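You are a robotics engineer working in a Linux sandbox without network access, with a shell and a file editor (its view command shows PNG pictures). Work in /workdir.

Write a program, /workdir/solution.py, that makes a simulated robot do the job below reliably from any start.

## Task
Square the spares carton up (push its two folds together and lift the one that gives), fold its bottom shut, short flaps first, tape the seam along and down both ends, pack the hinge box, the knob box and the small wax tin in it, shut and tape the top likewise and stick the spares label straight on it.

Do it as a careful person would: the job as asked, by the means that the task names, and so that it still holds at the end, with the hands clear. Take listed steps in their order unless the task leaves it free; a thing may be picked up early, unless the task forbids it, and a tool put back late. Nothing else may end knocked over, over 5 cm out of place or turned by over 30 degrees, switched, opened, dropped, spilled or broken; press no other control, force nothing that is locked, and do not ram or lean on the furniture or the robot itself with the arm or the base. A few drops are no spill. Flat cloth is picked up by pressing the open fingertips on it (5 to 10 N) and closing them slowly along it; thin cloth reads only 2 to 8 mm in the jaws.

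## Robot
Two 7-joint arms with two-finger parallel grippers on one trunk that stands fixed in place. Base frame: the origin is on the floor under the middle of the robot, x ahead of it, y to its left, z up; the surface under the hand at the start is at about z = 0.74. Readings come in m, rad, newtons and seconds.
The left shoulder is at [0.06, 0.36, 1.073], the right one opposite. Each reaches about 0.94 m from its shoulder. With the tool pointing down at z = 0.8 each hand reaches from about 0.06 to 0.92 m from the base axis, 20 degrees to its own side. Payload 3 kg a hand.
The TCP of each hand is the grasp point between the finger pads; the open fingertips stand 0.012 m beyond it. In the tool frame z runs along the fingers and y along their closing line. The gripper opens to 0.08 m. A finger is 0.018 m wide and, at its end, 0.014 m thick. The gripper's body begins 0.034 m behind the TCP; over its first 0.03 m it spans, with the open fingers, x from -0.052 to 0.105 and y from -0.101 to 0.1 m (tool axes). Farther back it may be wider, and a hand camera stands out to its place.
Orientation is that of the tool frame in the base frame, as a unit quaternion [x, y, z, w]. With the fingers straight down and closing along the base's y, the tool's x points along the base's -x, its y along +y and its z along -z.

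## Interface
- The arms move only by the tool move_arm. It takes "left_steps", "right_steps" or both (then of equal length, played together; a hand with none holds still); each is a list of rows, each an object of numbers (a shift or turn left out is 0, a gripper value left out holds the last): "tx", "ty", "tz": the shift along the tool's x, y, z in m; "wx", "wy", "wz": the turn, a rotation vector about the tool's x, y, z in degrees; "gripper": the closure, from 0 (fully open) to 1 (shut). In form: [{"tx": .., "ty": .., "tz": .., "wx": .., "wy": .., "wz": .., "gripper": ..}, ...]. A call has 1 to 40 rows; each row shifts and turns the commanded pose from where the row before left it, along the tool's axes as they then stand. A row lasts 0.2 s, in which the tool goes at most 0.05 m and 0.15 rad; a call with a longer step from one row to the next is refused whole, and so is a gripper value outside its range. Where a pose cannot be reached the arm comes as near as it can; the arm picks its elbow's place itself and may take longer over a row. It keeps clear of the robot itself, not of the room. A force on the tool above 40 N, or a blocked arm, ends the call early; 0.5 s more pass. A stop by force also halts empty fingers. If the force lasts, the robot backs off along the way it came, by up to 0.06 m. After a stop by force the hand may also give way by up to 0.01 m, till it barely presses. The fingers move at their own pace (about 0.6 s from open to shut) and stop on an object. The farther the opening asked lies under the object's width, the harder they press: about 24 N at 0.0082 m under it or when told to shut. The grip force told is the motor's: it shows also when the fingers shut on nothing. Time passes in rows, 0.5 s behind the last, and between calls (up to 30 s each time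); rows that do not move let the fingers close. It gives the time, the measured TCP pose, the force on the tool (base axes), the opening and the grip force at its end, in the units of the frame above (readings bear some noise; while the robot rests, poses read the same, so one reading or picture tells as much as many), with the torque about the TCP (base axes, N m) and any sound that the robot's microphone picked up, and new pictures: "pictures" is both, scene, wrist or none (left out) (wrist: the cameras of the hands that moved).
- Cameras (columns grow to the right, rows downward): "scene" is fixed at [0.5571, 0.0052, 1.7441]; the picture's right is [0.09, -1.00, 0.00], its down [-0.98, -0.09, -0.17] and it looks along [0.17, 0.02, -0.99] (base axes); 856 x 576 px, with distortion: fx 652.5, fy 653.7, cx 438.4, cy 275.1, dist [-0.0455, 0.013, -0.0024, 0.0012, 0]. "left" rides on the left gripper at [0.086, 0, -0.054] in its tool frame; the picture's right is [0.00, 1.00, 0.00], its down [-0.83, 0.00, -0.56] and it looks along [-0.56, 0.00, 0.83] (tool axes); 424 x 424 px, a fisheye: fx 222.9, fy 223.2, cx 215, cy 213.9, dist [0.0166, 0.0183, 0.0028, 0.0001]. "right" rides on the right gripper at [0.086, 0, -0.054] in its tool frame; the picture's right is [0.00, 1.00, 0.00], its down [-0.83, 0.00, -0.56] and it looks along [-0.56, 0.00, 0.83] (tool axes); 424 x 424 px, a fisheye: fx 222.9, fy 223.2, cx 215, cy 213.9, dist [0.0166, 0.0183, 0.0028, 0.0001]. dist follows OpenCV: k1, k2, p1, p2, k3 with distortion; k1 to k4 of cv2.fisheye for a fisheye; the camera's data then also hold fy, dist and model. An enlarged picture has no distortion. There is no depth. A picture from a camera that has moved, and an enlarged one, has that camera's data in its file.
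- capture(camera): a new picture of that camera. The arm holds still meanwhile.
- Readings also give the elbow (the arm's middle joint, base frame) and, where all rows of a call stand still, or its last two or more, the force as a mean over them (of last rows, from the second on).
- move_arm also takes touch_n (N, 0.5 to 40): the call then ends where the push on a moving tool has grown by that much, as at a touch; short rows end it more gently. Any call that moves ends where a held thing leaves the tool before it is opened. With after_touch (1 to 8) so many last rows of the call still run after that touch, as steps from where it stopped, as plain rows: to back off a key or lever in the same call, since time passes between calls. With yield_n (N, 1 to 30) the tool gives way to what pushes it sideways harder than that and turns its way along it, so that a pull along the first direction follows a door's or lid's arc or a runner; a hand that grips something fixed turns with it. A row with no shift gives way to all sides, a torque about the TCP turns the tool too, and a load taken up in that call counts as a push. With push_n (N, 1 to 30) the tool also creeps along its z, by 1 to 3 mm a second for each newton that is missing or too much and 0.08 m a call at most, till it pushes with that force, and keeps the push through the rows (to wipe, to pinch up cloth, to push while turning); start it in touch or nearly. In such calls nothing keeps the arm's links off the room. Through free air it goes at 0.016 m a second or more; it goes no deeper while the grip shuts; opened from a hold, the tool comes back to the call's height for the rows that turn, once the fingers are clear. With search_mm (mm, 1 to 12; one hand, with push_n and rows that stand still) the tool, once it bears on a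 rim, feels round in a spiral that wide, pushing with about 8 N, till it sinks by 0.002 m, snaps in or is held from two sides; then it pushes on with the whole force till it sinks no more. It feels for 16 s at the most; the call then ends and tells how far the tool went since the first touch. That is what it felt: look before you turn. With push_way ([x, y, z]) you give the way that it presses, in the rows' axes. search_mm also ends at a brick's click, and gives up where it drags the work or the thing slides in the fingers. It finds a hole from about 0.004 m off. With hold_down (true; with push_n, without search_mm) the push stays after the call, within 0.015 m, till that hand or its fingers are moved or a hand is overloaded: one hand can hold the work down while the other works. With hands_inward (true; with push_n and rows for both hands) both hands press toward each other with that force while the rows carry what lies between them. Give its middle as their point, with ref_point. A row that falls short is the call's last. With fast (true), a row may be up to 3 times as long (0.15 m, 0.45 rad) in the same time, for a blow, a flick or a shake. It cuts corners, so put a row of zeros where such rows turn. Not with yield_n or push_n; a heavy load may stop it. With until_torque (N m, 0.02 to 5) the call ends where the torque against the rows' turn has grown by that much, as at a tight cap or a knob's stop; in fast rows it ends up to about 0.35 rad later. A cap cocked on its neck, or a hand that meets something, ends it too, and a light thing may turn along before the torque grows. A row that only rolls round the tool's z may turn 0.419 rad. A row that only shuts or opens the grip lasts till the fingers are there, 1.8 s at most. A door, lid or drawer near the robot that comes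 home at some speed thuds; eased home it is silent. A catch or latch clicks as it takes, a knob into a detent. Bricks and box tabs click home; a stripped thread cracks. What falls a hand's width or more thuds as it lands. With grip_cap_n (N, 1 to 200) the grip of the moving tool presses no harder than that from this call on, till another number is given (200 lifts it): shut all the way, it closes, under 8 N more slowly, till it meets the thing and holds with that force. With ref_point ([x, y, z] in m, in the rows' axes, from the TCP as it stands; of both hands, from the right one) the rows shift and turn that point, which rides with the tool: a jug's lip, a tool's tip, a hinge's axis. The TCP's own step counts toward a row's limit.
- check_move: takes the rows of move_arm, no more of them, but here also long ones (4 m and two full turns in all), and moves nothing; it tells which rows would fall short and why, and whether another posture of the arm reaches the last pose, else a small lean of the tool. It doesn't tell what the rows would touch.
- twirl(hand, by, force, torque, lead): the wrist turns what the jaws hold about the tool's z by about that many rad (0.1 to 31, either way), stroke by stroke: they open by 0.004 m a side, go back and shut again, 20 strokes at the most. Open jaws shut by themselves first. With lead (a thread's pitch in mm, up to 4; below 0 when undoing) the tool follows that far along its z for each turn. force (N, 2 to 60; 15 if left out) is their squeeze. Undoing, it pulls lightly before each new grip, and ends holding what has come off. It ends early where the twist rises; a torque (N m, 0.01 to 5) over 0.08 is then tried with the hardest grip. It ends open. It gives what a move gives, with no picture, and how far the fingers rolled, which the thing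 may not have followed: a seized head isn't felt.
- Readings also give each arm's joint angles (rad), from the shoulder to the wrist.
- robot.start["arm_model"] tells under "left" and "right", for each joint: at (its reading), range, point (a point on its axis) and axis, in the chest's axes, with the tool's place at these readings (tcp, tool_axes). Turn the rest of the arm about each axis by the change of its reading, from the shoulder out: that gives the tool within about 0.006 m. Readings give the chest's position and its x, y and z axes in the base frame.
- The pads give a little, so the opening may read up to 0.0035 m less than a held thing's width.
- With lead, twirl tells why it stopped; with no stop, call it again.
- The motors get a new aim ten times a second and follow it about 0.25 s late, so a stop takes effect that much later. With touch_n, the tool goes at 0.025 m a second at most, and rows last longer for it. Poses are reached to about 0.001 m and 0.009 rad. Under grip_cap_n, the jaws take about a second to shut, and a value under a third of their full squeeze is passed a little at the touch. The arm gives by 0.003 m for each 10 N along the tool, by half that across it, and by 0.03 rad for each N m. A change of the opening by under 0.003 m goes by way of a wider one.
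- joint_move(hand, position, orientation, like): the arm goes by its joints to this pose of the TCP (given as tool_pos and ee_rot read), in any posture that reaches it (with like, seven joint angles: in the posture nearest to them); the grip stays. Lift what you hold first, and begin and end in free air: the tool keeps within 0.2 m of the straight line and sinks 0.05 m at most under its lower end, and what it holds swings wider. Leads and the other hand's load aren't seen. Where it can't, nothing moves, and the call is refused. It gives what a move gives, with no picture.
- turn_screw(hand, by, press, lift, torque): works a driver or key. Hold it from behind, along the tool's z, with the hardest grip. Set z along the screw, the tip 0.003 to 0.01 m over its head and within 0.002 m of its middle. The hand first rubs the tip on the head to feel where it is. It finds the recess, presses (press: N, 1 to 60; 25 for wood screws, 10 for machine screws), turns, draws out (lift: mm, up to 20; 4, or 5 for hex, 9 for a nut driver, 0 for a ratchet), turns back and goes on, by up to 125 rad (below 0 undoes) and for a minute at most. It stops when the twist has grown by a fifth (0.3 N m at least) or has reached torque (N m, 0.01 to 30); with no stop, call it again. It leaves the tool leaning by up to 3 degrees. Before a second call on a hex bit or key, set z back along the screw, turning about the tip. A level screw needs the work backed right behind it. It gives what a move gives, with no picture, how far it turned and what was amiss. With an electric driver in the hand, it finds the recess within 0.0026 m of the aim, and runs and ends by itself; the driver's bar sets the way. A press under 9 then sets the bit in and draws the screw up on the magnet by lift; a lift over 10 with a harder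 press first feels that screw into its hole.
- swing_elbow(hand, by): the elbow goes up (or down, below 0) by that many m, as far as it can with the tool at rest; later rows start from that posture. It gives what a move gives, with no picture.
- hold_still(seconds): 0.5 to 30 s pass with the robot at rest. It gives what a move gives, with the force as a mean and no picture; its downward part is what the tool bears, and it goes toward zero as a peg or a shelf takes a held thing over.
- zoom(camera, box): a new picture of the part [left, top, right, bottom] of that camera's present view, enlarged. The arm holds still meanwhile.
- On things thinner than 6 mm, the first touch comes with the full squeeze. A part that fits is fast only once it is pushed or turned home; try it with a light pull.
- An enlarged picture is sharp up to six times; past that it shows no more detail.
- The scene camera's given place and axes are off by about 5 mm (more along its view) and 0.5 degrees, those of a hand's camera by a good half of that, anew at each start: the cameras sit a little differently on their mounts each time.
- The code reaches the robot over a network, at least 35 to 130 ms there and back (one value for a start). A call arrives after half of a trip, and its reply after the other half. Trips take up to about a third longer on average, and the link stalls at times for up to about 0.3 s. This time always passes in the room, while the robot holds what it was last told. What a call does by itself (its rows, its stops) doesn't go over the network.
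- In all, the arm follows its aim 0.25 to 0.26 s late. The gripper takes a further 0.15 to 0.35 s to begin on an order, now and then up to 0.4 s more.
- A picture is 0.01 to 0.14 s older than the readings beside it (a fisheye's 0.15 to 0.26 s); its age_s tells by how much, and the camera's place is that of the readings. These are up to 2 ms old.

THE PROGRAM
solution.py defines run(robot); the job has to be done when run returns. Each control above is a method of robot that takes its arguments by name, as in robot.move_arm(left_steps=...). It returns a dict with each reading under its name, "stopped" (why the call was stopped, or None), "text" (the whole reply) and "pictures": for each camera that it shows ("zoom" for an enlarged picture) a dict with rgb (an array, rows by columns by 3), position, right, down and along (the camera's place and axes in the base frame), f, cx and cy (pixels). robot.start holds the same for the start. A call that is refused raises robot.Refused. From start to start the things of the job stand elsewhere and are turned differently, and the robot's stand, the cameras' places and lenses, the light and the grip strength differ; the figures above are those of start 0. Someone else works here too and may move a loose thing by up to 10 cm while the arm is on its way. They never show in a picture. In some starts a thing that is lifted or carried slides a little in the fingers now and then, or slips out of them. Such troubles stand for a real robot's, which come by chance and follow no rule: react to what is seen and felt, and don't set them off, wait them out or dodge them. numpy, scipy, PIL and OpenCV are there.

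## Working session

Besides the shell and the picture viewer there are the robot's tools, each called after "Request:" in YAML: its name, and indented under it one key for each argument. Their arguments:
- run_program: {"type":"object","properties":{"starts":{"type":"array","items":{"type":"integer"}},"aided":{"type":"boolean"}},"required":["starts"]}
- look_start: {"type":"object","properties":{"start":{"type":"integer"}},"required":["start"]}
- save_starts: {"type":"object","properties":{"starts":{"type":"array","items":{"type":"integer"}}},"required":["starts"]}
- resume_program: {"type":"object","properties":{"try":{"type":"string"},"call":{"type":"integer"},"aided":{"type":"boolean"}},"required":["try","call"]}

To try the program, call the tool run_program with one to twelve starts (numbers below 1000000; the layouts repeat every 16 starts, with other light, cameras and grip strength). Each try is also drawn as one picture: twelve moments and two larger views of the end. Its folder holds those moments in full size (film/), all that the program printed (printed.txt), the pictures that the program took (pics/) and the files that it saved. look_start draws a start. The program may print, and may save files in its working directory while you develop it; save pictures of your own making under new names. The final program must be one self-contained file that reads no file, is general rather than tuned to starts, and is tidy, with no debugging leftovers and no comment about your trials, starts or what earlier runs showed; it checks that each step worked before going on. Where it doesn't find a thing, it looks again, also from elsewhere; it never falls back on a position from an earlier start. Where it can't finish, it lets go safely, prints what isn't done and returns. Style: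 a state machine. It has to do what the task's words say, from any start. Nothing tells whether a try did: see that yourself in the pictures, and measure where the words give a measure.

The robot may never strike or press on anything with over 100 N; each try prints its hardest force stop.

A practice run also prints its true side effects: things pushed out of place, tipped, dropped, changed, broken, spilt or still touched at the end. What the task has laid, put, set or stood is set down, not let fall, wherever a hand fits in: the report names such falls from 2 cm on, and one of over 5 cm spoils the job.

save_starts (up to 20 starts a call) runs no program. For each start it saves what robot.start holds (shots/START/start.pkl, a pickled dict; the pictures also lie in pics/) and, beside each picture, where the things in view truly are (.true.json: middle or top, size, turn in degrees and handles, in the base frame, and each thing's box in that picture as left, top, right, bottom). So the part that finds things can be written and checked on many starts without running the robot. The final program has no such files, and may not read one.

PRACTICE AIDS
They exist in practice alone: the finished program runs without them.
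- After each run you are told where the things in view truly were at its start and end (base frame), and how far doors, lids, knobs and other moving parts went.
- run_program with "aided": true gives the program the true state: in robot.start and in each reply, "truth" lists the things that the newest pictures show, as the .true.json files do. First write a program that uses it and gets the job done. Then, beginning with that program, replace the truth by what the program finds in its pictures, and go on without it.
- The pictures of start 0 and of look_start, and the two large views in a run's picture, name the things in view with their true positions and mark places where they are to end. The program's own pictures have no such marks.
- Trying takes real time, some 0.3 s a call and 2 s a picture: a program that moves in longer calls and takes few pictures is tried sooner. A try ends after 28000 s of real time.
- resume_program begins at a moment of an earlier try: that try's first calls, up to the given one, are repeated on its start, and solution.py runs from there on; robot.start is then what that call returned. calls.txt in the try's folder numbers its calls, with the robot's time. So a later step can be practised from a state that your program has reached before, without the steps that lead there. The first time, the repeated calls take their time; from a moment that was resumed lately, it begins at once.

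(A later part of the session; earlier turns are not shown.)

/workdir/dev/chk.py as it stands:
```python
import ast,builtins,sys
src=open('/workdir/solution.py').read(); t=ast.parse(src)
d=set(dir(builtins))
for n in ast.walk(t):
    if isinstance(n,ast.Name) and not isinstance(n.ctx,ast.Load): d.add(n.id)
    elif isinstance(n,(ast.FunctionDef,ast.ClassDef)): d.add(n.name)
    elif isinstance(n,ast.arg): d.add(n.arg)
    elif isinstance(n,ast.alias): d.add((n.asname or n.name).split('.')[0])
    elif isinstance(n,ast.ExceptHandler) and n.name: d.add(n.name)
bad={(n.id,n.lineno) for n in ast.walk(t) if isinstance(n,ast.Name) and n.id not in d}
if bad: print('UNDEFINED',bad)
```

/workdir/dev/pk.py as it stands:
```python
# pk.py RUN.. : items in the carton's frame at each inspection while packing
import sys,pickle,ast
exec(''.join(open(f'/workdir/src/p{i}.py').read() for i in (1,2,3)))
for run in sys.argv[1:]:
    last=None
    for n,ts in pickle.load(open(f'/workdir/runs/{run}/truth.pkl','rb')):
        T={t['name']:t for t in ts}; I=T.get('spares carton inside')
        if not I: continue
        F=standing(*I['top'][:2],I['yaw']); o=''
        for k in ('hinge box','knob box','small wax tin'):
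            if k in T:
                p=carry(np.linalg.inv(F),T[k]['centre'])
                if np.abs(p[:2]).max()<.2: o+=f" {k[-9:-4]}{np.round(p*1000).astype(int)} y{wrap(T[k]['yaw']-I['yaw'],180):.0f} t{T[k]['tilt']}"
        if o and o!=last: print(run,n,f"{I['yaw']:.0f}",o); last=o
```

```bash
cd /workdir; sed -n 470,910p src/p3.py
```

```text
        with suppress(Setback):
            self.inspect()
        if self.carton and self.carton.shear < 30:
            self.carton = None
        return self.carton is not None

    def stand_up(self):
        """Pinches the upper bottom flap and tips the tube away from the robot, so that it stands bottom up."""
        tube = self.carton
        height = 2 * HALF_WIDTH * sin(tube.shear) + 1.5 * BOARD
        hinge, pivot = np.array([-0.051, -HALF_WIDTH * cos(tube.shear), height]), np.array([0.13, 0, 0])
        start = np.array([tube.x, tube.y, tube.yaw])
        end = np.array([STATION_X - 0.133 - height / 2, self.station_y, 0])

        def tipped(angle):
            rotation = rot(Y, angle / 2 - 45) @ down(90)
            spot = pivot + rot(Y, angle) @ (hinge - pivot) - 0.062 * rotation[:, 2]
            return standing(*(start + (end - start) * angle / 90)) @ pose(spot, rotation)

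        pinch = standing(*start) @ pose(hinge + [-0.052, 0, 0.003], rot(Y, -45) @ down(90))
        self.stand_by("left")
        self.arms.move(right=[shifted(pinch, [-0.06, 0, 0.08]), shifted(pinch, [-0.06, 0, 0])], width=0.056)
        self.arms.move(right=pinch, step=0.015)
        if not 0.0015 < self.arms.grip("right", 0) < 0.012:
            self.arms.grip("right", 0.056)
            self.arms.move(right=shifted(pinch, [-0.06, 0, 0]), step=0.015)
            raise Setback("the fingers missed the flap")
        self.prospect = Carton("inverted", STATION_X + 0.025, self.station_y + 0.02, -95, shear=tube.shear, back=-8)
        self.arms.move(right=[tipped(angle) for angle in (0, 10, 20, 30, 45, 60, 75, 90)], step=0.025)
        self.arms.grip("right", 0.04)
        self.inspect()
        if self.carton.posture != "inverted":
            raise Setback("the tube did not stand up")
        self.tick_off("square the carton up")
        return self.fold_short_flaps

    def fold_short_flaps(self):
        """Folds both short flaps in at once, well past level; that also pulls the tube square."""
        carton = self.carton

        def hands(fold, radius, off=0.0):
            squared = np.interp(fold, (0, 10, 20, 32, 45, 60, 75), (0, 0.1, 0.35, 0.6, 0.83, 0.93, 1))
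            shear = carton.shear + squared * (90 - carton.shear)
            return [on_short_flap(carton, side, shear, fold, radius, off) for side in (1, -1)]

        ready = hands(0, 0.055, 0.02)
        self.both([[raised(hand, 0.05) for hand in ready], ready], width=OPEN)
        self.prospect = replace(carton, shear=88, ends=(67, 67))
        self.both([hands(*row) for row in ((0, 0.055), (10, 0.055), (20, 0.055), (32, 0.055), (45, 0.055), (60, 0.053),
                                           (75, 0.05), (90, 0.048), (105, 0.048), (118, 0.05))], step=0.007)
        self.both([hands(105, 0.048), hands(90, 0.048), hands(70, 0.048), [raised(hand, 0.06) for hand in hands(70, 0.048)]],
                  step=0.012)
        self.inspect()
        if abs(self.carton.shear - 90) > 10 or min(self.carton.ends) < 40:
            raise Setback("the short flaps did not stay folded")
        return self.turn_lengthwise

    def swivel(self, y, yaw):
        """Slides and turns the standing carton to a place by its front flap."""
        for _ in range(3):
            carton = self.carton
            start, end = np.array([carton.x, carton.y, carton.yaw]), np.array([STATION_X, y, yaw])
            if np.linalg.norm(end[:2] - start[:2]) < 0.02 and abs(end[2] - start[2]) < 6:
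                return
            hinge = pose([0, -HALF_WIDTH - BOARD / 2, carton.long_hinge], rot(X, -max(carton.front, 0)))
            pinch = hinge @ pose([0, 0, 0.065], down(180))
            way = [standing(*(start + share * (end - start))) @ pinch for share in np.linspace(0, 1, 8)]
            self.stand_by("left")
            self.arms.move(right=backed(way[0], 0.06), width=0.045)
            self.arms.move(right=way[0], step=0.015)
            if not 0.0015 < self.arms.grip("right", 0) < 0.012:
                raise Setback("the fingers missed the flap")
            self.prospect = replace(carton, x=STATION_X, y=y, yaw=yaw)
            self.arms.move(right=way, step=0.02, turn=0.1)
            self.arms.grip("right", 0.04)
            self.inspect()
        raise Setback("the carton will not turn")

    def turn_lengthwise(self):
        """Turns the seam to point away from the robot, the way that the tape will run."""
        self.swivel(min(self.station_y, max(self.station_y - 0.05, 0)), 0)
        return self.spread_back_flap if self.carton.back > -18 else self.fold_front_flap

    def spread_back_flap(self):
        """Bends the back flap outward to make room for a hand, while the other hand steadies the carton."""
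        carton = self.carton

        def hands(back, front, back_off=0.0, front_off=0.0):
            return (on_long_flap(carton, 1, back, 0.066, 12, back_off, inside=True),
                    on_long_flap(carton, -1, front, 0.045, 8, front_off, inside=True))

        ready = hands(max(carton.back, 0), max(carton.front, 0), 0.008, 0.012)
        self.both([[raised(hand, 0.06) for hand in ready], ready], width=0.04)
        self.prospect = replace(carton, front=-2, back=-29)
        self.both([hands(*row) for row in ((0, 2), (-15, -5), (-30, -6), (-45, -6), (-65, -5))], step=0.012)
        self.both([hands(-65, 0, 0.04, 0.008)], step=0.012)
        self.inspect()
        if self.carton.back > -15:
            raise Setback("the back flap did not stay spread")
        return self.pack if self.unpacked and carton.posture == "upright" else self.fold_front_flap

    def fold_front_flap(self):
        """Holds the short flaps down till the front flap lies over them, then creases that flap flat."""
        carton, arms = self.carton, self.arms

        def holder(height, y=0.02):
            return carton.frame @ touching([0, y, carton.short_hinge + BOARD + height], down(-90))

        def edge(*folds, radius=0.078):
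            return [on_front_edge(carton, max(fold, carton.front), radius) for fold in folds]

        self.prospect = replace(carton, shear=90, front=40, ends=(85, 85))
        if carton.front < 12:
            self.both([(holder(0.09), *edge(-90, radius=0.13)), (holder(0.045), *edge(-90, radius=0.095))],
                      width={"left": OPEN, "right": 0.04})
            arms.move(right=edge(-90, radius=0.09) + edge(-90), step=0.006)
            arms.move(left=holder(-0.002), step=0.012)
            arms.move(right=edge(12, 24, 36), step=0.008)
            arms.move(left=[holder(0.02, 0.028), holder(0.06, 0.06), holder(0.1, 0.14)], step=0.015)
        else:
            arms.move(right=[backed(*edge(0), 0.07), backed(*edge(0), 0.015)], width=0.04)
            arms.move(right=edge(0, 36), step=0.008)
        arms.move(right=edge(48, 60, 74, 87), step=0.008)
        arms.move(right=[*edge(74, 60, 45), backed(*edge(40), 0.04)], step=0.02)
        self.inspect()
        if self.carton.front < 30:
            raise Setback("the front flap did not stay folded")
        return self.fold_back_flap

    def fold_back_flap(self):
        """Folds the back flap flat while the other hand has the front flap down and keeps the carton from sliding."""
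        carton, arms, width = self.carton, self.arms, 0.056

        def corner(*folds):
            return [on_front_corner(carton, fold, width) for fold in folds]

        def pusher(*rows):
            return [on_long_flap(carton, 1, fold, radius, 40, off) for fold, radius, off in rows]

        ready = (*pusher((carton.back, 0.07, 0.015)), *corner(carton.front - 15))
        self.both([[raised(hand, 0.07) for hand in ready], ready], width={"left": 0.04, "right": width})
        arms.move(right=corner(50, 70, 94), step=0.008)
        arms.rest("right")
        if arms.force("right")[2] < 3:
            raise Setback("the finger missed the front flap")
        self.prospect = replace(carton, shear=90, front=48, back=44, ends=(88, 88))
        rising = [(fold, 0.068, 0) for fold in np.linspace(carton.back, max(carton.back, 55), 5)]
        if arms.move(left=pusher(*rising, (70, 0.062, -0.001), (80, 0.057, -0.002), (90, 0.054, -0.003)), touch_n=18):
            raise Setback("the back flap is jammed")
        arms.grip("right", width + 0.008)
        with suppress(Setback):  # Leaving the corner can feel to the robot like losing a load.
            arms.move(left=pusher((70, 0.06, 0), (45, 0.065, 0.01), (20, 0.1, 0.02)),
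                      right=[*corner(70, 40), raised(*corner(30), 0.05)], step=0.02)
        self.inspect()
        if min(self.carton.front, self.carton.back) < 34:
            raise Setback("the long flaps did not stay folded")
        return self.hold_shut

    def hold_shut(self):
        """Comes down astride the seam with the left hand, closing its fingers as the flaps sink."""
        carton, radius = self.carton, 0.066

        def astride(height):
            return carton.frame @ touching([-0.035, 0, carton.top + height], rot(Y, -20) @ down(0), across=FINGER_HALF_WIDTH)

        def width(fold):
            return 2 * (HALF_WIDTH - radius * sin(fold) + BOARD * cos(fold))

        self.arms.move(left=[astride(0.11), astride(0.067)], width=width(40))
        for fold in (44, 54, 66, 80):
            self.arms.move(left=astride(radius * cos(fold)), step=0.005, width=width(fold))
        self.hold_down(astride(0))
        self.tick_off(f"fold the {self.face} shut")
        return self.fetch_gun

    def hold_down(self, spot):
        """Leaves the left hand bearing on the shut flaps."""
        self.arms.move(left=raised(spot, -0.004), step=0.008)
        self.arms.push("left", -Z, 17, hold_down=True)
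        if abs(self.arms.at("left")[2, 3] - spot[2, 3]) > 0.006:
            raise Setback("the flaps are not shut under the fingers")

    def gun(self, x, height, slope, y=0.0):
        return with_gun(self.carton, self.roller, x, height, slope, y)

    def roller_place(self):
        """Where the roller is, from the middle of the seam."""
        gun = np.linalg.inv(self.carton.frame) @ self.arms.at("right") @ np.linalg.inv(GUN_GRASP)
        return carry(gun, self.roller) - self.carton.top * Z

    def meet(self, normal, distance, newtons):
        """Puts the roller against the face of the carton that lies at a distance along its normal. Returns its place."""
        self.arms.push("right", -self.carton.frame[:3, :3] @ normal, newtons, seconds=4)
        if abs(self.roller_place() @ normal - distance - ROLLER_RADIUS) > 0.022:
            raise Setback("the roller does not meet the carton")
        return self.roller_place()

    def roll(self, *way, step=0.006):
        """Takes the roller through some (x, height, slope) and listens whether the tape stays whole."""
        self.arms.move(right=[self.gun(*spot) for spot in way], step=step)
        if "snap" in self.arms.sounds:
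            raise Setback("the tape tore")

    def check_tape_ran(self):
        if "rip" not in self.arms.sounds:
            raise Setback("the tape did not run")
        self.arms.sounds = ""

    def over_gun_place(self):
        return pose([0.6, self.places[GUN][1] + 0.06, 1.03], down(0))

    def put_gun_back(self):
        """Takes the gun off the carton, if it is at work there, then the left hand, and lays the gun where it was."""
        hand = self.arms.at("right")
        if hand[2, 2] > -0.5:
            x, y, height = self.roller_place()
            clear = shifted(hand, [0.03 * np.sign(x) * (height < -0.005), 0, 0])
            self.arms.move(right=[clear, raised(clear, max(0.055 - height, 0))], step=0.012)
            self.arms.move(left=[raised(self.arms.at("left"), 0.04), shifted(self.arms.at("left"), [0, 0.04, 0.1])])
            self.arms.move(right=[self.gun(max(x, -0.04), max(height, 0.07), 45, min(y, -0.16)), self.over_gun_place()],
                           step=0.03, turn=0.1)
        self.set_down("right", self.places[GUN])

    def return_gun(self):
        """Lays a gun that has slipped back where it belongs; a shallow grasp keeps the hand above the label feeder."""
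        self.stand_by(*SIDE)
        self.pick_up("right", GUN, lambda place: raised(standing(*place) @ GUN_GRASP, 0.014), HANDLE)
        self.set_down("right", self.gun_home)
        self.gun_home = None
        return self.take_stock

    def fetch_gun(self):
        """Takes up the tape gun and brings its roller behind the carton's far wall."""
        self.roller = GUN_ROLLER
        self.pick_up("right", GUN, lambda place: standing(*place) @ GUN_GRASP, HANDLE)
        self.arms.move(right=[aloft(self.arms.at("right"), 0.97), self.over_gun_place(), self.gun(0.145, 0.06, 45, -0.2),
                              self.gun(0.145, 0.04, 80)], step=0.03, turn=0.1)
        self.arms.move(right=self.gun(0.14, -TAPE_END, 80), step=0.02)
        return self.tape_far_end

    def tape_far_end(self):
        """Rolls the tape up the far wall and sets the roller down on the top, just past the edge that would catch it."""
        self.arms.sounds = ""
        x = self.meet(X, HALF_LENGTH + BOARD, 3)[0] - 0.005
        self.arms.move(right=self.gun(x, 0.008 - TAPE_END, 80), step=0.004)
        self.arms.sounds = self.arms.sounds.replace("snap", "")
        self.roll((x, 0.022, 80), (x - 0.013, 0.022, 80))
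        self.check_tape_ran()
        self.roller = self.roller + (self.meet(Z, 0, 4)[2] - ROLLER_RADIUS) * X
        self.roll((0.095, 0.008, 80), (0.062, 0.008, 83))
        return self.tape_seam

    def tape_seam(self):
        """Moves the left hand out of the gun's way, to beside the seam, and rolls on to past the near edge."""
        carton, arms = self.carton, self.arms

        def beside_seam(height):
            return carton.frame @ touching([0, 0.06, carton.top + height], rot(X, -42) @ down(-90), across=FINGER_HALF_WIDTH)

        self.prospect = replace(carton, front=90, back=90, ends=(90, 90))
        lifted = shifted(arms.aim["left"], [-0.01, 0, 0.055])
        arms.move(left=[lifted, pose(lifted[:3, 3] + [-0.02, 0.04, 0], down(-45)), shifted(beside_seam(0.05), [-0.04, 0.03, 0]),
                        beside_seam(0.02)])
        self.hold_down(beside_seam(0))
        self.roll((-0.02, 0.004, 55), (-0.1, 0.001, 22), step=0.012)
        self.check_tape_ran()
        return self.tape_near_end

    def tape_near_end(self):
        """Goes wide of the near edge, rolls the tape down the wall and tips the gun till its blade cuts."""
        self.roll((-0.14, 0.001, 22), (-0.14, -0.009, 22), step=0.005)
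        x = self.meet(-X, HALF_LENGTH + BOARD, 4)[0] + 0.003
        self.roll((x, -0.015, 22), (x, -TAPE_END, 22), step=0.005)
        self.check_tape_ran()
        for slope in (40, 50, 56, 62, 70):
            self.arms.move(right=self.gun(x - 0.00045 * max(slope - 50, 0), -TAPE_END, slope), step=0.008)
            if "snap" in self.arms.sounds:
                return self.check_tape
        raise Setback("the tape was not cut")

    def check_tape(self):
        """Puts the gun back and looks whether the tape holds the flaps shut all along the seam."""
        self.put_gun_back()
        views = self.inspect()
        if min(self.carton.front, self.carton.back) < 75 or self.carton.taped(views) < 0.95:
            raise Setback("the tape does not cover the seam")
        self.tick_off(f"tape the {self.face}")
        return self.fetch_label if self.face == "top" else self.turn_over

    def turn_over(self):
        """Squeezes the carton between both hands, lifts it and rolls it over onto its taped bottom."""
        carton, middle = self.carton, 0.075
        grip = carton.top - middle + 0.002

        def hands(*args):
            return on_long_walls(carton, *args)

        self.both([[carton.frame @ pose([0, 0.17 * side, 0.3], down(-90 * side)) for side in (1, -1)],
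                   hands(0.22, -180, -38, 0.04), hands(grip, -180, -38, 0.02)], width=OPEN)
        self.both([hands(grip, -180, -38, -0.005)], step=0.005)
        self.both([hands(grip + 0.03, -180, -38, -0.005)], step=0.01)
        self.both([hands(0.2, -180, 0, -0.0045)], step=0.02, turn=0.08)
        self.both([hands(0.2, roll, 0, -0.0045) for roll in (-135, -90, -45, 0)], turn=0.12)
        self.both([hands(middle + 0.03, 0, 24, -0.0045)], step=0.02, turn=0.08)
        self.both([hands(middle - 0.005, 0, 24, -0.0045)], touch_n=3)
        apart = [shifted(self.arms.at(hand), [0, 0.03 * side, 0.005]) for hand, side in SIDE.items()]
        self.both([apart], step=0.008)
        self.both([[raised(hand, 0.1) for hand in apart],
                   [carton.frame @ pose([0, 0.22 * side, 0.3], down(70 * side)) for side in (1, -1)]])
        self.inspect()
        if self.carton.posture != "upright":
            raise Setback("the carton did not turn over")
        return self.spread_back_flap

    def pack(self):
        """Puts the next item on the carton's floor: the boxes go to the two ends and the tin between them."""
        item, carton, arms = self.unpacked[0], self.carton, self.arms
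        x, roll, lowest = {KNOBS: (0, 26, 0.04), HINGES: (0.006, -7, 0.044), TIN: (0.003, 3, 0.03)}[item]
        self.stand_by("right")
        self.pick_up("left", item, lambda place: self.grasp_for("left", item, place, 10), item.size[1])
        arms.move(left=[aloft(arms.at("left"), TABLE + 0.26), in_carton(carton, x, 0.26, roll), in_carton(carton, x, 0.2, roll)],
                  step=0.03)
        arms.move(left=in_carton(carton, x, lowest, roll), touch_n=4)
        if arms.at("left")[2, 3] > TABLE + lowest + 0.05:
            raise Setback(f"the {item.name} does not go in")
        self.release("left")
        self.unpacked.remove(item)
        if item is not TIN:
            self.push_to_end(-5 if item is KNOBS else 27)
        arms.move(left=[raised(arms.at("left"), 0.02), in_carton(carton, 0, 0.21, 0)], step=0.02)
        self.inspect()
        if self.unpacked:
            return self.pack
        self.tick_off("pack the carton")
        return self.turn_crosswise

    def push_to_end(self, roll):
        """Gets the shut fingers down beside the box just packed, sweeps them to the middle and opens them there.

        Fingers that come down on the box itself drag it along a little, which makes room for the next try.
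        """
        carton, arms = self.carton, self.arms
        for _ in range(3):
            arms.move(left=[raised(arms.at("left"), 0.025), in_carton(carton, 0, 0.072, roll)], step=0.012)
            arms.grip("left", 0)
            blocked = arms.move(left=in_carton(carton, 0, 0.041, roll), touch_n=4)
            height = max(arms.at("left")[2, 3] - TABLE - 0.004 * blocked - 0.00018 * abs(roll), 0.036)
            arms.move(left=in_carton(carton, 0, height, 0), step=0.008, turn=0.06)
            if not blocked:
                arms.grip("left", OPEN)
                arms.grip("left", 0.05)
                return

    def turn_crosswise(self):
        """Turns the carton so that each hand has a short flap before it."""
        if abs(self.carton.yaw + 90) > 20:
            self.swivel(self.station_y, -90)
        return self.fold_short_flaps

    def fetch_label(self):
        """Scoops up the end of the label that stands out of its feeder, pinches it and draws the label off."""
        def hand(place, x, height, width=0.05):
            return pinching(standing(*place[:2], place[2] + 90, TABLE + FEEDER_HEIGHT), x, height, 60, width)

        self.stand_by("left")
        place = self.close_in("right", LABEL, lambda place: backed(hand(place, -0.05, 0), 0.13), 0.05)
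        self.arms.move(right=[hand(place, -0.075, height) for height in (0.03, -0.014)], step=0.012)
        self.arms.move(right=[hand(place, -0.049, -0.014), hand(place, -0.039, 0.014)], step=0.006)
        for width in (0.036, 0.022, 0.008, 0):
            self.arms.move(right=hand(place, -0.039, 0.014, width), width=width)
        self.arms.move(right=hand(place, -0.06, 0.06, 0), step=0.012)
        if LABEL.fit(self.views(right=hand(place, -0.09, 0.16, 0)), place)[1] > 0.6:
            raise Setback("the label stayed in its feeder")
        return self.stick_label

    def stick_label(self):
        """Lays the label along the front flap, its far end first, and presses it on from there."""
        carton, arms = self.carton, self.arms
        frame = carton.frame @ pose([-0.007, -HALF_WIDTH / 2, carton.top])
        arms.move(right=[pinching(frame, -0.002, height, 45) for height in (0.16, 0.1)], step=0.03)
        arms.move(right=[pinching(frame, x, height, 45) for x, height in (
            (-0.002, 0.076), (-0.008, 0.07), (-0.022, 0.048), (-0.032, 0.02))], step=0.006)
        for width in (0.012, 0.024):
            arms.move(right=pinching(frame, -0.032, 0.02, 45, width), width=width)
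        arms.move(right=pinching(frame, -0.06, 0.016, 45, 0.024), step=0.004)
        arms.move(right=pinching(frame, -0.09, 0.016, 45, 0.024), step=0.006)
        arms.move(right=pinching(frame, -0.11, 0.06, 45, 0.024), step=0.012)
        return self.press_label

    def press_label(self):
        carton, arms = self.carton, self.arms
        frame = carton.frame @ pose([0, -HALF_WIDTH / 2, carton.top])

        def dab(x, height):
            return frame @ touching([x, 0, height], down(0))

        arms.move(right=[dab(-0.03, 0.08), dab(0.048, 0.03)], width=0.03)
        for x in np.linspace(0.048, -0.048, 7):
            arms.move(right=[dab(x, 0.012), dab(x, -0.004)], step=0.006)
            arms.move(right=dab(x, 0.012), step=0.01)
        views = self.inspect()
        middle = carry(self.carton.frame, [0, -HALF_WIDTH / 2, self.carton.top])
        place, score = LABEL.fit(views, [*middle[:2], self.carton.yaw - 90, middle[2] - FEEDER_HEIGHT])
        if score < 0.4 or abs(wrap(place[2] - self.carton.yaw + 90)) > 8:
            raise Setback("the label is not seen to sit straight")
        self.tick_off("stick the label on")
        self.stand_by(*SIDE)
        return None

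    def take_stock(self):
        """After a setback: finds the loose things again, sees how far the carton has got and goes on from there."""
        if self.station_y is None:
            return self.survey
        self.find([GUN, *self.unpacked])
        if self.gun_home is not None:
            return self.return_gun
        if self.carton:
            self.inspect()
        elif not self.sees_tube():
            self.find([FLAT])
            return self.clear_space
        carton = self.carton
        if carton.posture == "lying":
            return self.stand_up
        self.tick_off("square the carton up")
        if self.is_done(f"tape the {self.face}"):
            return self.fetch_label if self.face == "top" else self.turn_over
        if carton.front > 34:
            return self.hold_shut if carton.back > 34 else self.fold_back_flap
        if carton.front > 12:
            return self.fold_front_flap
        if self.face == "top" and self.unpacked:
            return self.pack if carton.back < -15 else self.spread_back_flap
        return self.turn_lengthwise if min(carton.ends) > 40 else self.turn_crosswise


def run(robot):
    Job(robot).run()
```

```bash
cd /workdir; cat dev/harness.py; cat dev/b.py; cat dev/lg.py; ls runs/045_start228 runs/045_start228/pics | head -80
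```

```text
# ---- development harness
import pickle as _pk, base64 as _b64
_RESUMES = []
_STOP = ()
_PEEK = ()
_QUIT = ()
_log = open("log.txt", "w", buffering=1)
np.set_printoptions(precision=3, suppress=True, linewidth=200)
_THINGS = {t.name: t for t in (*ITEMS, GUN, LABEL, FLAT)}


def _brief(ts):
    T = {t["name"].replace("spares carton ", ""): t for t in ts}
    o = ""
    if "inside" in T: o += f"in{np.array(T['inside']['top'])} y{T['inside']['yaw']:.0f}"
    for k, t in T.items():
        if "now" in t and (abs(t["now"]) > 3.5 or "wall" in k) and k not in ("back wall", "right wall"): o += f" {''.join(w[0] for w in k.split())}{t['now']:.0f}"
    for k in _WATCH:
        if k in T: o += f" {k[-4:]}{np.array(T[k]['centre'])} y{T[k]['yaw']:.0f} t{T[k]['tilt']}"
    return o


_WATCH = []


class _Proxy:
    state = None

    def __init__(s, robot):
        s.r, s.start, s.Refused, s.n, s.last, s.truth, s.joints = robot, robot.start, robot.Refused, 0, robot.start, [], []

    def __getattr__(s, name):
        def call(**kw):
            import sys
            f, chain = sys._getframe(1), []
            while f and f.f_code.co_name != "step":
                if f.f_code.co_name not in ("play", "move", "both"): chain.append(f"{f.f_code.co_name}:{f.f_lineno}")
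                f = f.f_back
            s.n += 1
            peek = name == 'move_arm' and s.state in _PEEK and 'pictures' not in kw
            if peek: kw['pictures'] = 'scene'
            r = s.last = getattr(s.r, name)(**kw)
            o = f"  {s.n} t{r['time']:.0f} {'<'.join(chain[:3])}"
            for h in SIDE:
                if h + "_steps" in kw:
                    o += f" {h[0].upper()}{np.array(r[h + '_tool_pos'])} f{np.round(r[h + '_ft_force'], 1)} w{r[h + '_grip_width'] * 1000:.1f}"
            for h in SIDE:
                if len(kw.get(h + "_steps", [])) == 1 and r[h + "_grip_force"] > 5: o += f" g{r[h + '_grip_force']:.0f}"
            if name == "joint_move": o += f" JM {np.round(kw['like'], 1)} -> {np.round(r[kw['hand'] + '_joint angles'], 1)}"
            if r.get("heard"): o += " HEARD " + str(r["heard"])[:60]
            if r["stopped"]: o += " TOUCH" + r["stopped"][14:18] if "as much" in r["stopped"] else " STOP " + r["stopped"][11:100]
            for k in r:
                if k not in s.start and k not in ("heard", "stopped", "text", "pictures", "truth") and not any(w in k for w in ("mean", "allow", "stops so", "stopped in")): o += f" [{k[:90]}: {str(r[k])[:40]}]"
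            s.joints.append((s.n, r["time"], {k: r[k] for k in r if "joint angles" in k or "elbow" in k or "tool_pos" in k or "ee_rot" in k or "moment" in k}))
            _pk.dump(s.joints, open("joints.pkl", "wb"))
            if kw.get("pictures") and r.get("truth"):
                s.truth.append((s.n, r["truth"])); _pk.dump(s.truth, open("truth.pkl", "wb"))
            print(o, file=_log)
            if peek: print('    T ' + _brief(r.get('truth') or []), file=_log)
            return r
        return call


def _enc(v):
    if isinstance(v, Thing): return ("T", v.name)
    if isinstance(v, Carton): return ("C", v.posture, [float(x) for x in v.numbers()])
    if isinstance(v, dict): return ("D", [(_enc(k), _enc(x)) for k, x in v.items()])
    if isinstance(v, np.ndarray): return ("A", v.tolist())
    if isinstance(v, (list, tuple)): return ("L" if isinstance(v, list) else "U", [_enc(x) for x in v])
    return ("V", float(v) if isinstance(v, np.floating) else v)


def _dec(v):
    k = v[0]
    if k == "T": return _THINGS[v[1]]
    if k == "C": return Carton(v[1], 0, 0, 0).adjusted(v[2])
    if k == "D": return {_dec(a): _dec(b) for a, b in v[1]}
    if k == "A": return np.array(v[1])
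    if k in "LU": return (list if k == "L" else tuple)(_dec(x) for x in v[1])
    return v[1]


_fit = fit
def fit(views, colour, model, guess, *a, **k):
    n, sc = _fit(views, colour, model, guess, *a, **k)
    if sc > 0.45: print(f"    fit {colour} {n[:8]} score {sc:.2f} from {np.array(guess[:3])}", file=_log)
    return n, sc


class _Dev(Job):
    begun = False

    def step(s, state):
        p = s.arms.robot
        name = state.__name__
        if (name in _STOP and s.begun) or getattr(p, "quit_now", None) is True: return None
        s.begun = name != 'survey' or s.begun
        p.state = name
        print(f"STATE {name} after call {p.n} t{p.last['time']:.0f} {s.carton.posture if s.carton else ''}", file=_log)
        d = {k: v for k, v in s.__dict__.items() if k not in ("arms", "begun") and not callable(v)}
        with open("states.txt", "a") as f: print(repr((p.n, name, _enc(d), _enc(s.arms.aim), _enc(s.arms.load))), file=f)
        try:
            return state()
        except Exception as e:
            print(f"SETBACK {name}: {e!r}", file=_log)
            if any(name.startswith(q) for q in _QUIT): p.quit_now = True
            raise


def run(robot):
    p = _Proxy(robot)
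    job = _Dev(p)
    if _RESUMES:
        def far(e):
            aim = _dec(e[1][3])
            return sum(np.linalg.norm(aim[h][:3, 3] - robot.start[h + "_tool_pos"]) for h in SIDE) + 0.001 * abs(e[0] - robot.start["time"])
        p.n, name, d, aim, load = min(_RESUMES, key=far)[1]
        job.__dict__.update(_dec(d)); job.arms.aim, job.arms.load = _dec(aim), _dec(load)
        first = getattr(job, name)
        def survey():
            del job.survey
            return first
        job.survey = survey
    job.run()
# b.py [final | RUN:CALL[:state] ...] [stop=STATE,..] [peek=STATE,..] [extra=file] : build solution.py
import sys,glob,subprocess,ast,re
a=[x for x in sys.argv[1:] if '=' not in x]; o=dict(x.split('=') for x in sys.argv[1:] if '=' in x)
s=''.join(open(f'/workdir/src/p{i}.py').read()+('\n' if i<3 else '') for i in (1,2,3))
if a[:1]!=['final']:
    h=open('/workdir/dev/harness.py').read(); R=[]
    for spec in a:
        run,call,*st=spec.split(':')
        rows=[ast.literal_eval(l) for l in open(f'/workdir/runs/{run}/states.txt')]
        r=list([r for r in rows if r[0]==int(call)][-1])
        if st: r[1]=st[0]
        t=float(re.search(rf'after call {call} t(\d+)',open(f'/workdir/runs/{run}/log.txt').read())[1])
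        R.append((t,tuple(r))); print('resume',run,r[:2],t)
    h=h.replace('_RESUMES = []','_RESUMES = '+repr(R))
    for k in ('stop','peek','quit'):
        if k in o: h=h.replace(f'_{k.upper()} = ()',f'_{k.upper()} = {o[k].split(",")!r}')
    if 'extra' in o: h+=open('/workdir/dev/'+o['extra']).read()
    s+=h
open('/workdir/solution.py','w').write(s); subprocess.run(['python3','/workdir/dev/chk.py'])
# lg.py RUN from to  | lg.py RUN s (summary)
import sys,re
L=open(f'/workdir/runs/{sys.argv[1]}/log.txt').read().splitlines(); n=0
def c(l):
    l=re.sub(r' \[stop(s so|ped in).*','',l); l=re.sub(r'(:\d+)?<(tape_seam|pack|run|swivel|turn_lengthwise):\d+','',l)
    l=re.sub(r' \[(left|right) joints allow.*?\]\]','',l); l=re.sub(r'\[ +','[',l); l=re.sub(r' +\]',']',l); l=re.sub(r' +',' ',l); l=re.sub(r'(?<![0-9])0\.(?=\d)','.',l)
    l=re.sub(r'STOP stopped in row (\d+) \((.)\w+ hand\): the force on the tool changed by as much',r'TOUCH\2\1',l); l=l.replace('STOP stopped in ','STOP ')
    l=re.sub(r'(rest|grip|views|press):\d+<',r'\1<',l); l=re.sub(r'<(clear_space|table_views):\d+','',l); return l.strip()
for l in L:
    m=re.match(r'  (\d+) t',l)
    if m: n=int(m[1])
    if sys.argv[2]=='s':
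        if l.startswith('STATE'): print(l.split()[1]+'@'+l.split()[4],end=' ')
        elif 'SETBACK' in l or ('STOP' in l and 'as much' not in l) or 'outside' in l: print('\n  ',c(l)[:230])
    elif sys.argv[2]=='f':
        if 'fit '+(sys.argv[3] if sys.argv[3:] else '') in l: print(n,c(l))
    elif int(sys.argv[2])<=n<=int(sys.argv[3]) and 'rest:' not in l.split('<')[0]+'' or (int(sys.argv[2])<=n<=int(sys.argv[3]) and 'views' not in l): print(c(l)[:200])
print()
runs/045_start228:
calls.txt
film
film.png
joints.pkl
log.txt
pics
printed.txt
solution.py
states.txt
truth.pkl

runs/045_start228/pics:
000_left.json
000_left.png
000_right.json
000_right.png
000_scene.json
000_scene.png
002_left.json
002_left.png
002_right.json
002_right.png
005_left.json
005_left.png
005_right.json
005_right.png
008_left.json
008_left.png
008_right.json
008_right.png
012_left.json
012_left.png
027_left.json
027_left.png
042_left.json
042_left.png
055_left.json
055_left.png
055_right.json
055_right.png
063_left.json
063_left.png
063_right.json
063_right.png
080_left.json
080_left.png
080_right.json
080_right.png
092_left.json
092_left.png
092_right.json
092_right.png
100_left.json
100_left.png
100_right.json
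100_right.png
110_left.json
110_left.png
110_right.json
110_right.png
116_left.json
116_left.png
116_right.json
116_right.png
127_left.json
127_left.png
127_right.json
127_right.png
137_left.json
137_left.png
137_right.json
137_right.png
147_right.json
147_right.png
183_left.json
183_left.png
183_right.json
183_right.png
196_left.json
```

```bash
cd /workdir; python3 dev/lg.py 045_start228 s; python3 dev/pk.py 045_start228 045_start243 045_start249 045_start252 045_start254; cat runs/045_start228/printed.txt | head -20
```

```text
survey@0 clear_space@6 clear_space@17 clear_space@28 clear_space@39 place_flat@39 square_up@47 stand_up@62 fold_short_flaps@71 turn_lengthwise@76 spread_back_flap@85 fold_front_flap@90 fold_back_flap@99 hold_shut@107 fetch_gun@114 tape_far_end@123 tape_seam@128 tape_near_end@132 check_tape@137 turn_over@147 spread_back_flap@158 pack@163 pack@182 pack@207 turn_crosswise@220 fold_short_flaps@228 turn_lengthwise@234 fold_front_flap@243 fold_back_flap@253 hold_shut@261 fetch_gun@268 tape_far_end@277 tape_seam@282 tape_near_end@286 check_tape@291 fetch_label@302 stick_label@314 press_label@321 
   SETBACK press_label: Setback('the label is not seen to sit straight')
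take_stock@341 fetch_label@345 
   SETBACK fetch_label: Setback('the spares label is not where it was')
take_stock@350 fetch_label@355 
   SETBACK fetch_label: Setback('the spares label is not where it was')
take_stock@360 fetch_label@364 
   SETBACK fetch_label: Setback('the spares label is not where it was')
take_stock@369 fetch_label@374 
   SETBACK fetch_label: Setback('the spares label is not where it was')
take_stock@379 fetch_label@384 
   SETBACK fetch_label: Setback('the spares label is not where it was')

045_start228 2 -102  knob[-174  -54   18] y10 t0
045_start228 182 180  knob[82 26 25] y-90 t0
045_start228 207 -180  hinge[-32  23  22] y89 t0 knob[82 26 25] y-90 t0
045_start228 220 -180  hinge[-32  23  22] y89 t0 knob[82 26 25] y-90 t0 l wax[23 24 33] y-87 t79
045_start228 228 90  hinge[-32  23  22] y-90 t0 knob[82 27 25] y-90 t0 l wax[24 25 33] y-87 t79
045_start228 233 91  hinge[-33  23  22] y-90 t0 knob[81 27 25] y-90 t0 l wax[23 25 33] y-87 t79
045_start228 243 180  hinge[-32  24  22] y89 t0 knob[82 26 25] y89 t0 l wax[24 27 33] y-88 t79
045_start228 261 180  hinge[-32  24  22] y89 t0 knob[82 26 25] y89 t0 l wax[23 27 33] y-88 t79
045_start228 300 180  hinge[-32  23  22] y89 t0 knob[82 26 25] y-90 t0 l wax[24 27 33] y-88 t79
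045_start228 338 177  hinge[-31  24  22] y89 t0 knob[83 27 25] y-90 t0 l wax[24 27 33] y-88 t79
045_start243 2 -90  l wax[-182  102   17] y-64 t0
045_start243 158 179  knob[85 22 25] y89 t0
045_start243 183 179  hinge[-29  20  22] y89 t0 knob[85 23 25] y-90 t0
045_start243 197 179  hinge[-27  22  22] y89 t8 knob[85 23 25] y-90 t0 l wax[28 20 33] y39 t79
045_start243 205 90  hinge[-28  21  22] y89 t8 knob[84 24 25] y-90 t0 l wax[27 22 33] y36 t79
045_start243 211 90  hinge[-28  21  22] y89 t8 knob[84 24 25] y-90 t0 l wax[27 21 33] y36 t79
045_start243 219 180  hinge[-27  22  22] y88 t8 knob[85 23 25] y-90 t0 l wax[28 22 33] y33 t79
045_start243 228 180  hinge[-27  21  22] y89 t7 knob[85 23 25] y-90 t0 l wax[28 21 33] y33 t79
045_start243 236 180  hinge[-27  21  22] y89 t7 knob[84 23 25] y-90 t0 l wax[27 22 33] y32 t79
045_start243 245 180  hinge[-27  22  22] y89 t7 knob[84 23 25] y-90 t0 l wax[27 22 33] y33 t79
045_start243 275 180  hinge[-25  21  22] y-90 t7 knob[85 23 25] y-90 t0 l wax[27 21 33] y33 t79
045_start243 313 180  hinge[-25  21  22] y89 t7 knob[85 22 25] y-90 t0 l wax[28 21 33] y33 t79
045_start249 2 -90  knob[-171 -106   18] y0 t0
045_start249 203 178  knob[82 26 25] y-90 t0
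045_start249 239 179  hinge[-30  21  22] y-88 t0 knob[83 24 25] y-90 t0
045_start249 252 179  hinge[-30  21  22] y-88 t0 knob[83 24 25] y-90 t0 l wax[30 26 33] y64 t75
045_start249 260 90  hinge[-31  21  22] y-88 t0 knob[82 25 25] y-90 t0 l wax[29 25 33] y64 t75
045_start249 265 90  hinge[-31  22  22] y-88 t0 knob[82 26 25] y-90 t0 l wax[28 26 33] y64 t75
045_start249 274 179  hinge[-31  21  22] y-87 t0 knob[83 26 25] y-89 t0 l wax[29 26 33] y65 t75
045_start249 284 180  hinge[-31  21  22] y-88 t0 knob[83 24 25] y-90 t0 l wax[28 25 33] y64 t75
045_start249 292 -180  hinge[-31  21  22] y-88 t0 knob[83 25 25] y-90 t0 l wax[28 25 33] y65 t76
045_start249 301 -180  hinge[-31  21  22] y-88 t0 knob[83 25 25] y-90 t0 l wax[28 25 33] y66 t76
045_start249 331 -180  hinge[-31  21  22] y-88 t0 knob[82 25 25] y-90 t0 l wax[27 26 33] y68 t76
045_start249 368 180  hinge[-31  21  22] y-88 t0 knob[83 25 25] y-90 t0 l wax[28 25 33] y68 t77
045_start252 195 179  knob[85 25 25] y89 t0
045_start252 234 179  hinge[-30  22  22] y89 t0 knob[84 25 25] y-90 t0
045_start252 247 179  hinge[-28  23  22] y89 t8 knob[84 25 25] y-90 t0 l wax[29 20 33] y-30 t75
045_start252 256 90  hinge[-28  23  22] y89 t8 knob[84 26 25] y-90 t0 l wax[29 20 33] y-30 t75
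045_start252 262 91  hinge[-28  23  22] y88 t8 knob[84 26 25] y89 t0 l wax[28 20 33] y-31 t75
045_start252 270 180  hinge[-27  23  22] y89 t8 l wax[29 20 33] y-30 t75
045_start252 287 -179  hinge[-27  22  22] y89 t8 l wax[29 19 33] y-31 t75
045_start252 296 -179  hinge[-27  23  22] y89 t7 l wax[29 19 33] y-31 t76
045_start252 304 -179  hinge[-27  23  22] y89 t7 l wax[28 21 33] y-31 t76
045_start252 358 -179  hinge[-25  23  22] y-90 t7 l wax[28 21 33] y-32 t76
045_start252 395 -180  hinge[-25  23  22] y-89 t7 l wax[28 20 33] y-31 t77
045_start254 2 -101  knob[-199 -118   18] y10 t0
045_start254 161 178  knob[84 28 25] y-90 t0
045_start254 186 178  hinge[-28  25  22] y-90 t8 knob[84 29 25] y-90 t0
045_start254 199 178  hinge[-28  25  22] y-90 t8 knob[84 29 25] y-90 t0 l wax[29 26 34] y62 t73
045_start254 207 90  hinge[-27  24  22] y-90 t8 knob[84 28 25] y-90 t0 l wax[29 25 34] y62 t73
045_start254 212 91  hinge[-27  24  22] y-90 t8 knob[84 28 25] y-90 t0 l wax[29 25 34] y62 t74
045_start254 220 180  hinge[-27  25  22] y-90 t8 knob[84 28 25] y-90 t0 l wax[29 25 34] y62 t74
045_start254 229 180  hinge[-26  25  22] y-90 t7 knob[85 28 25] y-90 t0 l wax[29 25 34] y62 t74
045_start254 238 -180  hinge[-26  25  22] y-89 t7 knob[84 28 25] y-89 t0 l wax[28 25 34] y64 t74
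045_start254 247 -179  hinge[-26  25  22] y-90 t7 knob[84 28 25] y-90 t0 l wax[28 25 33] y63 t74
045_start254 277 -179  hinge[-25  25  22] y-89 t7 knob[84 28 25] y-90 t0 l wax[28 25 33] y65 t75
045_start254 315 -180  hinge[-25  25  21] y-88 t7 knob[84 28 25] y-89 t0 l wax[28 25 33] y66 t75
press_label: the label is not seen to sit straight
fetch_label: the spares label is not where it was
fetch_label: the spares label is not where it was
fetch_label: the spares label is not where it was
fetch_label: the spares label is not where it was
fetch_label: the spares label is not where it was
Not done: stick the label on.
```

```bash
cd /workdir; python3 dev/lg.py 045_start228 163 220 | cut -c1-150; python3 dev/lg.py 045_start228 302 341 | cut -c1-170
```

```text
fit shaded card [.651 .002 -.602 93.216 -2.566 -28.808 2.324 -2.694] score .72 from [.649 -.004 .278]
fit shaded card [.651 .002 -.348 93.069 -2.568 -26.246 2.348 -2.772] score .73 from [.649 -.004 .278]
fit shaded card [.651 .002 -.602 93.198 -2.566 -28.796 2.343 -2.742] score .72 from [.651 .002 -.348]
fit shaded card [.651 .002 -.35 93.073 -2.568 -26.244 2.334 -2.76] score .73 from [.651 .002 -.348]
STATE pack after call 163 t427 upright
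164 t430 stand_by R[.55 -.304 1.102] f[-.4 -1. 0.] w39.8
165 t433 views<close_in:781<pick_up:838 L[.645 .357 .893] f[.1 0. -1.1] w79.4
fit blue [.647 .355 92.939 .74] score 1.00 from [.645 .356 92.835]
167 t436 pick_up L[.647 .354 .807] f[.6 -.2 .3] w73.4
168 t438 pick_up L[.648 .355 .772] f[-.5 .2 -.8] w73.4
169 t440 grip<pick_up L[.648 .356 .772] f[-.3 -1.1 -1.] w51.5 g41
170 t442 pick_up L[.647 .354 .833] f[.8 .1 -1.] w51.5
171 t447 pack:1364 L[.619 -.023 .94] f[.5 .1 -1.5] w51.4
172 t454 pack:1366 L[.62 -.022 .791] f[0. -1.8 -.7] w51.4 TOUCH 6 (
173 t455 grip<release L[.62 -.023 .791] f[1.2 -.1 -.3] w67.5
174 t457 push_to_end L[.658 -.023 .814] f[.7 .9 .1] w67.5
175 t459 grip<push_to_end L[.658 -.023 .814] f[.3 .8 -.8] w.2 g28
176 t461 push_to_end L[.657 -.023 .781] f[.6 0. -.1] w.2
177 t462 push_to_end L[.651 -.023 .779] f[0. .3 -.5] w.2
178 t464 grip<push_to_end L[.651 -.023 .78] f[.3 -.3 -.4] w79.8
179 t465 grip<push_to_end L[.651 -.023 .78] f[.5 -.3 -.3] w49.7
180 t468 pack:1373 L[.65 -.023 .95] f[-.1 -.1 1.1] w49.7
181 t471 views<inspect L[.563 .152 1.12] f[-.4 .9 -.2] w49.7 R[.563 -.149 1.12] f[.5 .4 -.4] w39.8
fit shaded card [.649 .005 -.791 92.997 -2.571 -26.483 2.444 -2.662] score .71 from [.651 .002 -.348]
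fit shaded card [.649 .005 -.793 93.014 -2.571 -26.48 2.417 -2.641] score .71 from [.649 .005 -.791]
STATE pack after call 182 t472 upright
183 t474 stand_by R[.55 -.304 1.101] f[-.4 -.1 -.3] w39.8
184 t478 views<close_in:781<pick_up:838 L[.795 .333 .887] f[-.2 -1.3 .7] w79.6
fit green [.796 .331 38.064 .74] score 1.00 from [.795 .331 37.897]
186 t481 pick_up L[.796 .332 .8] f[.5 -.2 .4] w69.6
187 t484 pick_up L[.795 .329 .767] f[.2 .2 -.7] w69.6
188 t486 grip<pick_up L[.795 .329 .767] f[-.8 .3 -.5] w47.5 g41
189 t488 pick_up L[.798 .331 .826] f[.5 -.3 -1.7] w47.5
190 t493 pack:1364 L[.664 -.021 .939] f[.5 -.5 -1.7] w47.5
191 t500 pack:1366 L[.663 -.021 .785] f[.3 -.1 -1.8] w47.5
192 t501 grip<release L[.663 -.021 .786] f[-.6 -.4 .6] w63.7
193 t503 push_to_end L[.618 -.02 .811] f[.5 -.7 .5] w63.7
194 t505 grip<push_to_end L[.618 -.02 .811] f[.5 .8 .3] w.2 g32
195 t507 push_to_end L[.619 -.02 .796] f[-.6 -.3 -.2] w.2 TOUCH 2 (
196 t509 push_to_end L[.648 -.02 .788] f[-1. 1.3 1.6] w.2
197 t512 push_to_end L[.617 -.02 .812] f[-.5 0. -.3] w.2
198 t512 grip<push_to_end L[.617 -.02 .812] f[-.2 1.2 .5] w.2 g31
199 t514 push_to_end L[.617 -.02 .796] f[-1. -.7 .3] w.2 TOUCH 2 (
200 t517 push_to_end L[.65 -.02 .788] f[-1.2 .5 1.9] w.2
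201 t519 push_to_end L[.619 -.02 .813] f[-.2 -.4 .7] w.2
202 t520 grip<push_to_end L[.619 -.02 .812] f[-1. .6 .4] w.2 g32
203 t522 push_to_end L[.619 -.021 .792] f[.9 -1.3 -.4] w.2 TOUCH 3 (
204 t524 push_to_end L[.648 -.019 .782] f[.4 -.8 .4] w.2
205 t527 pack:1373 L[.648 -.02 .95] f[-.3 .3 -.3] w.2
206 t530 views<inspect L[.562 .154 1.121] f[.5 .4 -.7] w.2 R[.562 -.146 1.121] f[-.3 -.3 -.3] w39.8
fit shaded card [.651 .006 -.388 93.044 -2.577 -26.426 2.215 -2.61] score .72 from [.649 .005 -.791]
fit shaded card [.651 .006 -.377 93.041 -2.578 -26.405 2.177 -2.598] score .72 from [.651 .006 -.388]
STATE pack after call 207 t531 upright
208 t533 stand_by R[.55 -.304 1.098] f[.1 0. -.7] w39.8
209 t537 views<close_in:781<pick_up:838 L[.771 .458 .888] f[.1 .5 .8] w79.5
fit yellow [.768 .457 17.274 .74] score .57 from [.77 .456 16.764]
fit yellow [.769 .456 18.381 .74] score 1.00 from [.77 .456 16.764]
211 t540 pick_up L[.77 .456 .805] f[-.2 .1 0.] w79.5
212 t542 pick_up L[.768 .456 .771] f[-.3 -.1 .1] w79.5
213 t544 grip<pick_up L[.768 .455 .771] f[-.6 .1 -.6] w54.1 g41
214 t546 pick_up L[.769 .457 .829] f[-.5 .3 -.6] w54.1
215 t552 pack:1364 L[.655 -.019 .941] f[-.7 1.1 -.2] w54.2
216 t558 pack:1366 L[.654 -.02 .809] f[.3 -.3 -.5] w54.2 TOUCH 4 (
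217 t560 grip<release L[.654 -.02 .808] f[-.9 .2 -.1] w70.6
218 t562 pack:1373 L[.652 -.02 .95] f[.4 -.4 -1.1] w70.4
219 t565 views<inspect L[.562 .158 1.121] f[-.4 0. -.2] w70.4 R[.564 -.144 1.12] f[-.9 0. -.4] w39.8
fit shaded card [.651 .006 -.462 93.026 -2.528 -26.532 2.379 -2.738] score .72 from [.651 .006 -.388]
fit shaded card [.651 .006 -.466 93.018 -2.527 -26.54 2.399 -2.772] score .72 from [.651 .006 -.462]
STATE turn_crosswise after call 220 t566 upright

302 t795 lift_elbow:241<inspect:795<check_tape:1327 JM [.3 -.2 0. 2.3 .6 .8 -1.1] -> [.3 -.2 .1 2.3 .5 .7 -1.]
fit shaded card [.644 -.001 .044 92.015 86.9 85.071 82.675 82.719] score .73 from [.641 -.001 -.163]
fit shaded card [.644 -.001 .084 91.956 83.684 82.087 82.2 82.43] score .73 from [.641 -.001 -.163]
fit shaded card [.644 -.001 .047 92.012 86.938 85.099 82.684 82.708] score .73 from [.644 -.001 .084]
fit shaded card [.644 -.001 .084 91.953 83.691 82.111 82.188 82.455] score .73 from [.644 -.001 .084]
STATE fetch_label after call 302 t795 upright
303 t798 stand_by:974<fetch_label:1408 L[.55 .356 1.1] f[.1 .1 .5] w30.8
304 t801 views<close_in:781<fetch_label:1409 R[.747 -.27 .951] f[-.6 .1 .7] w49.8
fit white [.847 -.282 -98.886 .74] score .86 from [.845 -.284 -98.767]
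306 t806 fetch_label:1410 R[.788 -.273 .824] f[.7 .2 0.] w49.8
307 t808 fetch_label:1411 R[.824 -.277 .852] f[.3 .1 -.2] w49.8
308 t810 fetch_label:1413 R[.818 -.278 .848] f[.1 -.2 -.8] w35.9
309 t811 fetch_label:1413 R[.811 -.276 .845] f[.8 -.3 .4] w21.6
310 t812 fetch_label:1413 R[.805 -.275 .841] f[-.3 .3 -.8] w7.9
311 t814 fetch_label:1413 R[.803 -.275 .839] f[1.4 .6 -.4] w.6 g42
312 t816 fetch_label:1414 R[.781 -.272 .885] f[-.4 .1 .3] w.6
313 t817 views<fetch_label:1415 R[.751 -.267 .984] f[.9 -.1 .5] w.6
STATE stick_label after call 314 t818 upright
315 t822 stick_label:1423 R[.628 -.04 .954] f[-.1 -.3 .5] w.6
316 t826 stick_label:1424 R[.595 -.042 .873] f[1. 1.2 -.1] w.6
317 t827 stick_label:1427 R[.601 -.041 .877] f[0. .5 -.5] w12.2
318 t828 stick_label:1427 R[.605 -.042 .881] f[.1 0. .3] w24.3
319 t831 stick_label:1428 R[.577 -.041 .879] f[-.7 .2 .4] w24.3
320 t833 stick_label:1429 R[.547 -.041 .877] f[.2 -.9 -.5] w24.3
321 t834 stick_label:1430 R[.527 -.042 .921] f[-.2 .5 .4] w24.3
STATE press_label after call 321 t834 upright
322 t839 press_label:1440 R[.692 -.04 .887] f[.9 .2 -.5] w30.4
323 t841 press_label:1442 R[.692 -.041 .857] f[-4.2 -1.6 10.3] w30.5
324 t842 press_label:1443 R[.692 -.042 .869] f[-.1 -.6 -.5] w30.2
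325 t845 press_label:1442 R[.676 -.04 .859] f[-.9 .4 9.] w30.4
326 t846 press_label:1443 R[.674 -.04 .87] f[.6 0. -.5] w30.0
327 t848 press_label:1442 R[.66 -.042 .858] f[-3.9 -1.6 9.4] w30.5
328 t850 press_label:1443 R[.66 -.041 .869] f[.1 -.1 .2] w30.5
329 t852 press_label:1442 R[.644 -.042 .858] f[-3.9 -1.8 10.1] w30.6
330 t853 press_label:1443 R[.644 -.042 .869] f[-.3 -.6 -.4] w30.4
331 t856 press_label:1442 R[.628 -.041 .857] f[-2. -1. 8.4] w30.4
332 t857 press_label:1443 R[.628 -.041 .869] f[.8 .5 0.] w30.5
333 t859 press_label:1442 R[.612 -.04 .857] f[-.6 1. 5.2] w30.5
334 t861 press_label:1443 R[.612 -.041 .868] f[-1.2 -.4 .6] w30.5
335 t863 press_label:1442 R[.595 -.041 .857] f[-2.7 -1.7 6.4] w30.5
336 t864 press_label:1443 R[.595 -.041 .87] f[-.2 .1 -.4] w30.5
337 t868 views<inspect:792<press_label:1444 L[.557 .148 1.119] f[-.3 -.5 .9] w30.8 R[.555 -.154 1.119] f[.5 .8 .1] w30.5
339 t870 lift_elbow:241<inspect:795<press_label:1444 JM [.4 -.2 0. 2.3 .4 .7 -.9] -> [.4 -.2 -0. 2.3 .4 .7 -1.]
fit shaded card [.646 -.006 -2.954 92.435 86.447 83.846 81.343 80.998] score .67 from [.644 -.001 .084]
fit shaded card [.646 -.006 -2.955 92.45 86.484 83.827 81.357 80.97] score .67 from [.646 -.006 -2.954]
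SETBACK press_label: Setback('the label is not seen to sit straight')
340 t872 let_go R[.555 -.154 1.119] f[.1 .9 -.8] w30.5
341 t873 let_go L[.557 .148 1.119] f[.1 .6 .4] w30.8
STATE take_stock after call 341 t873 upright
```

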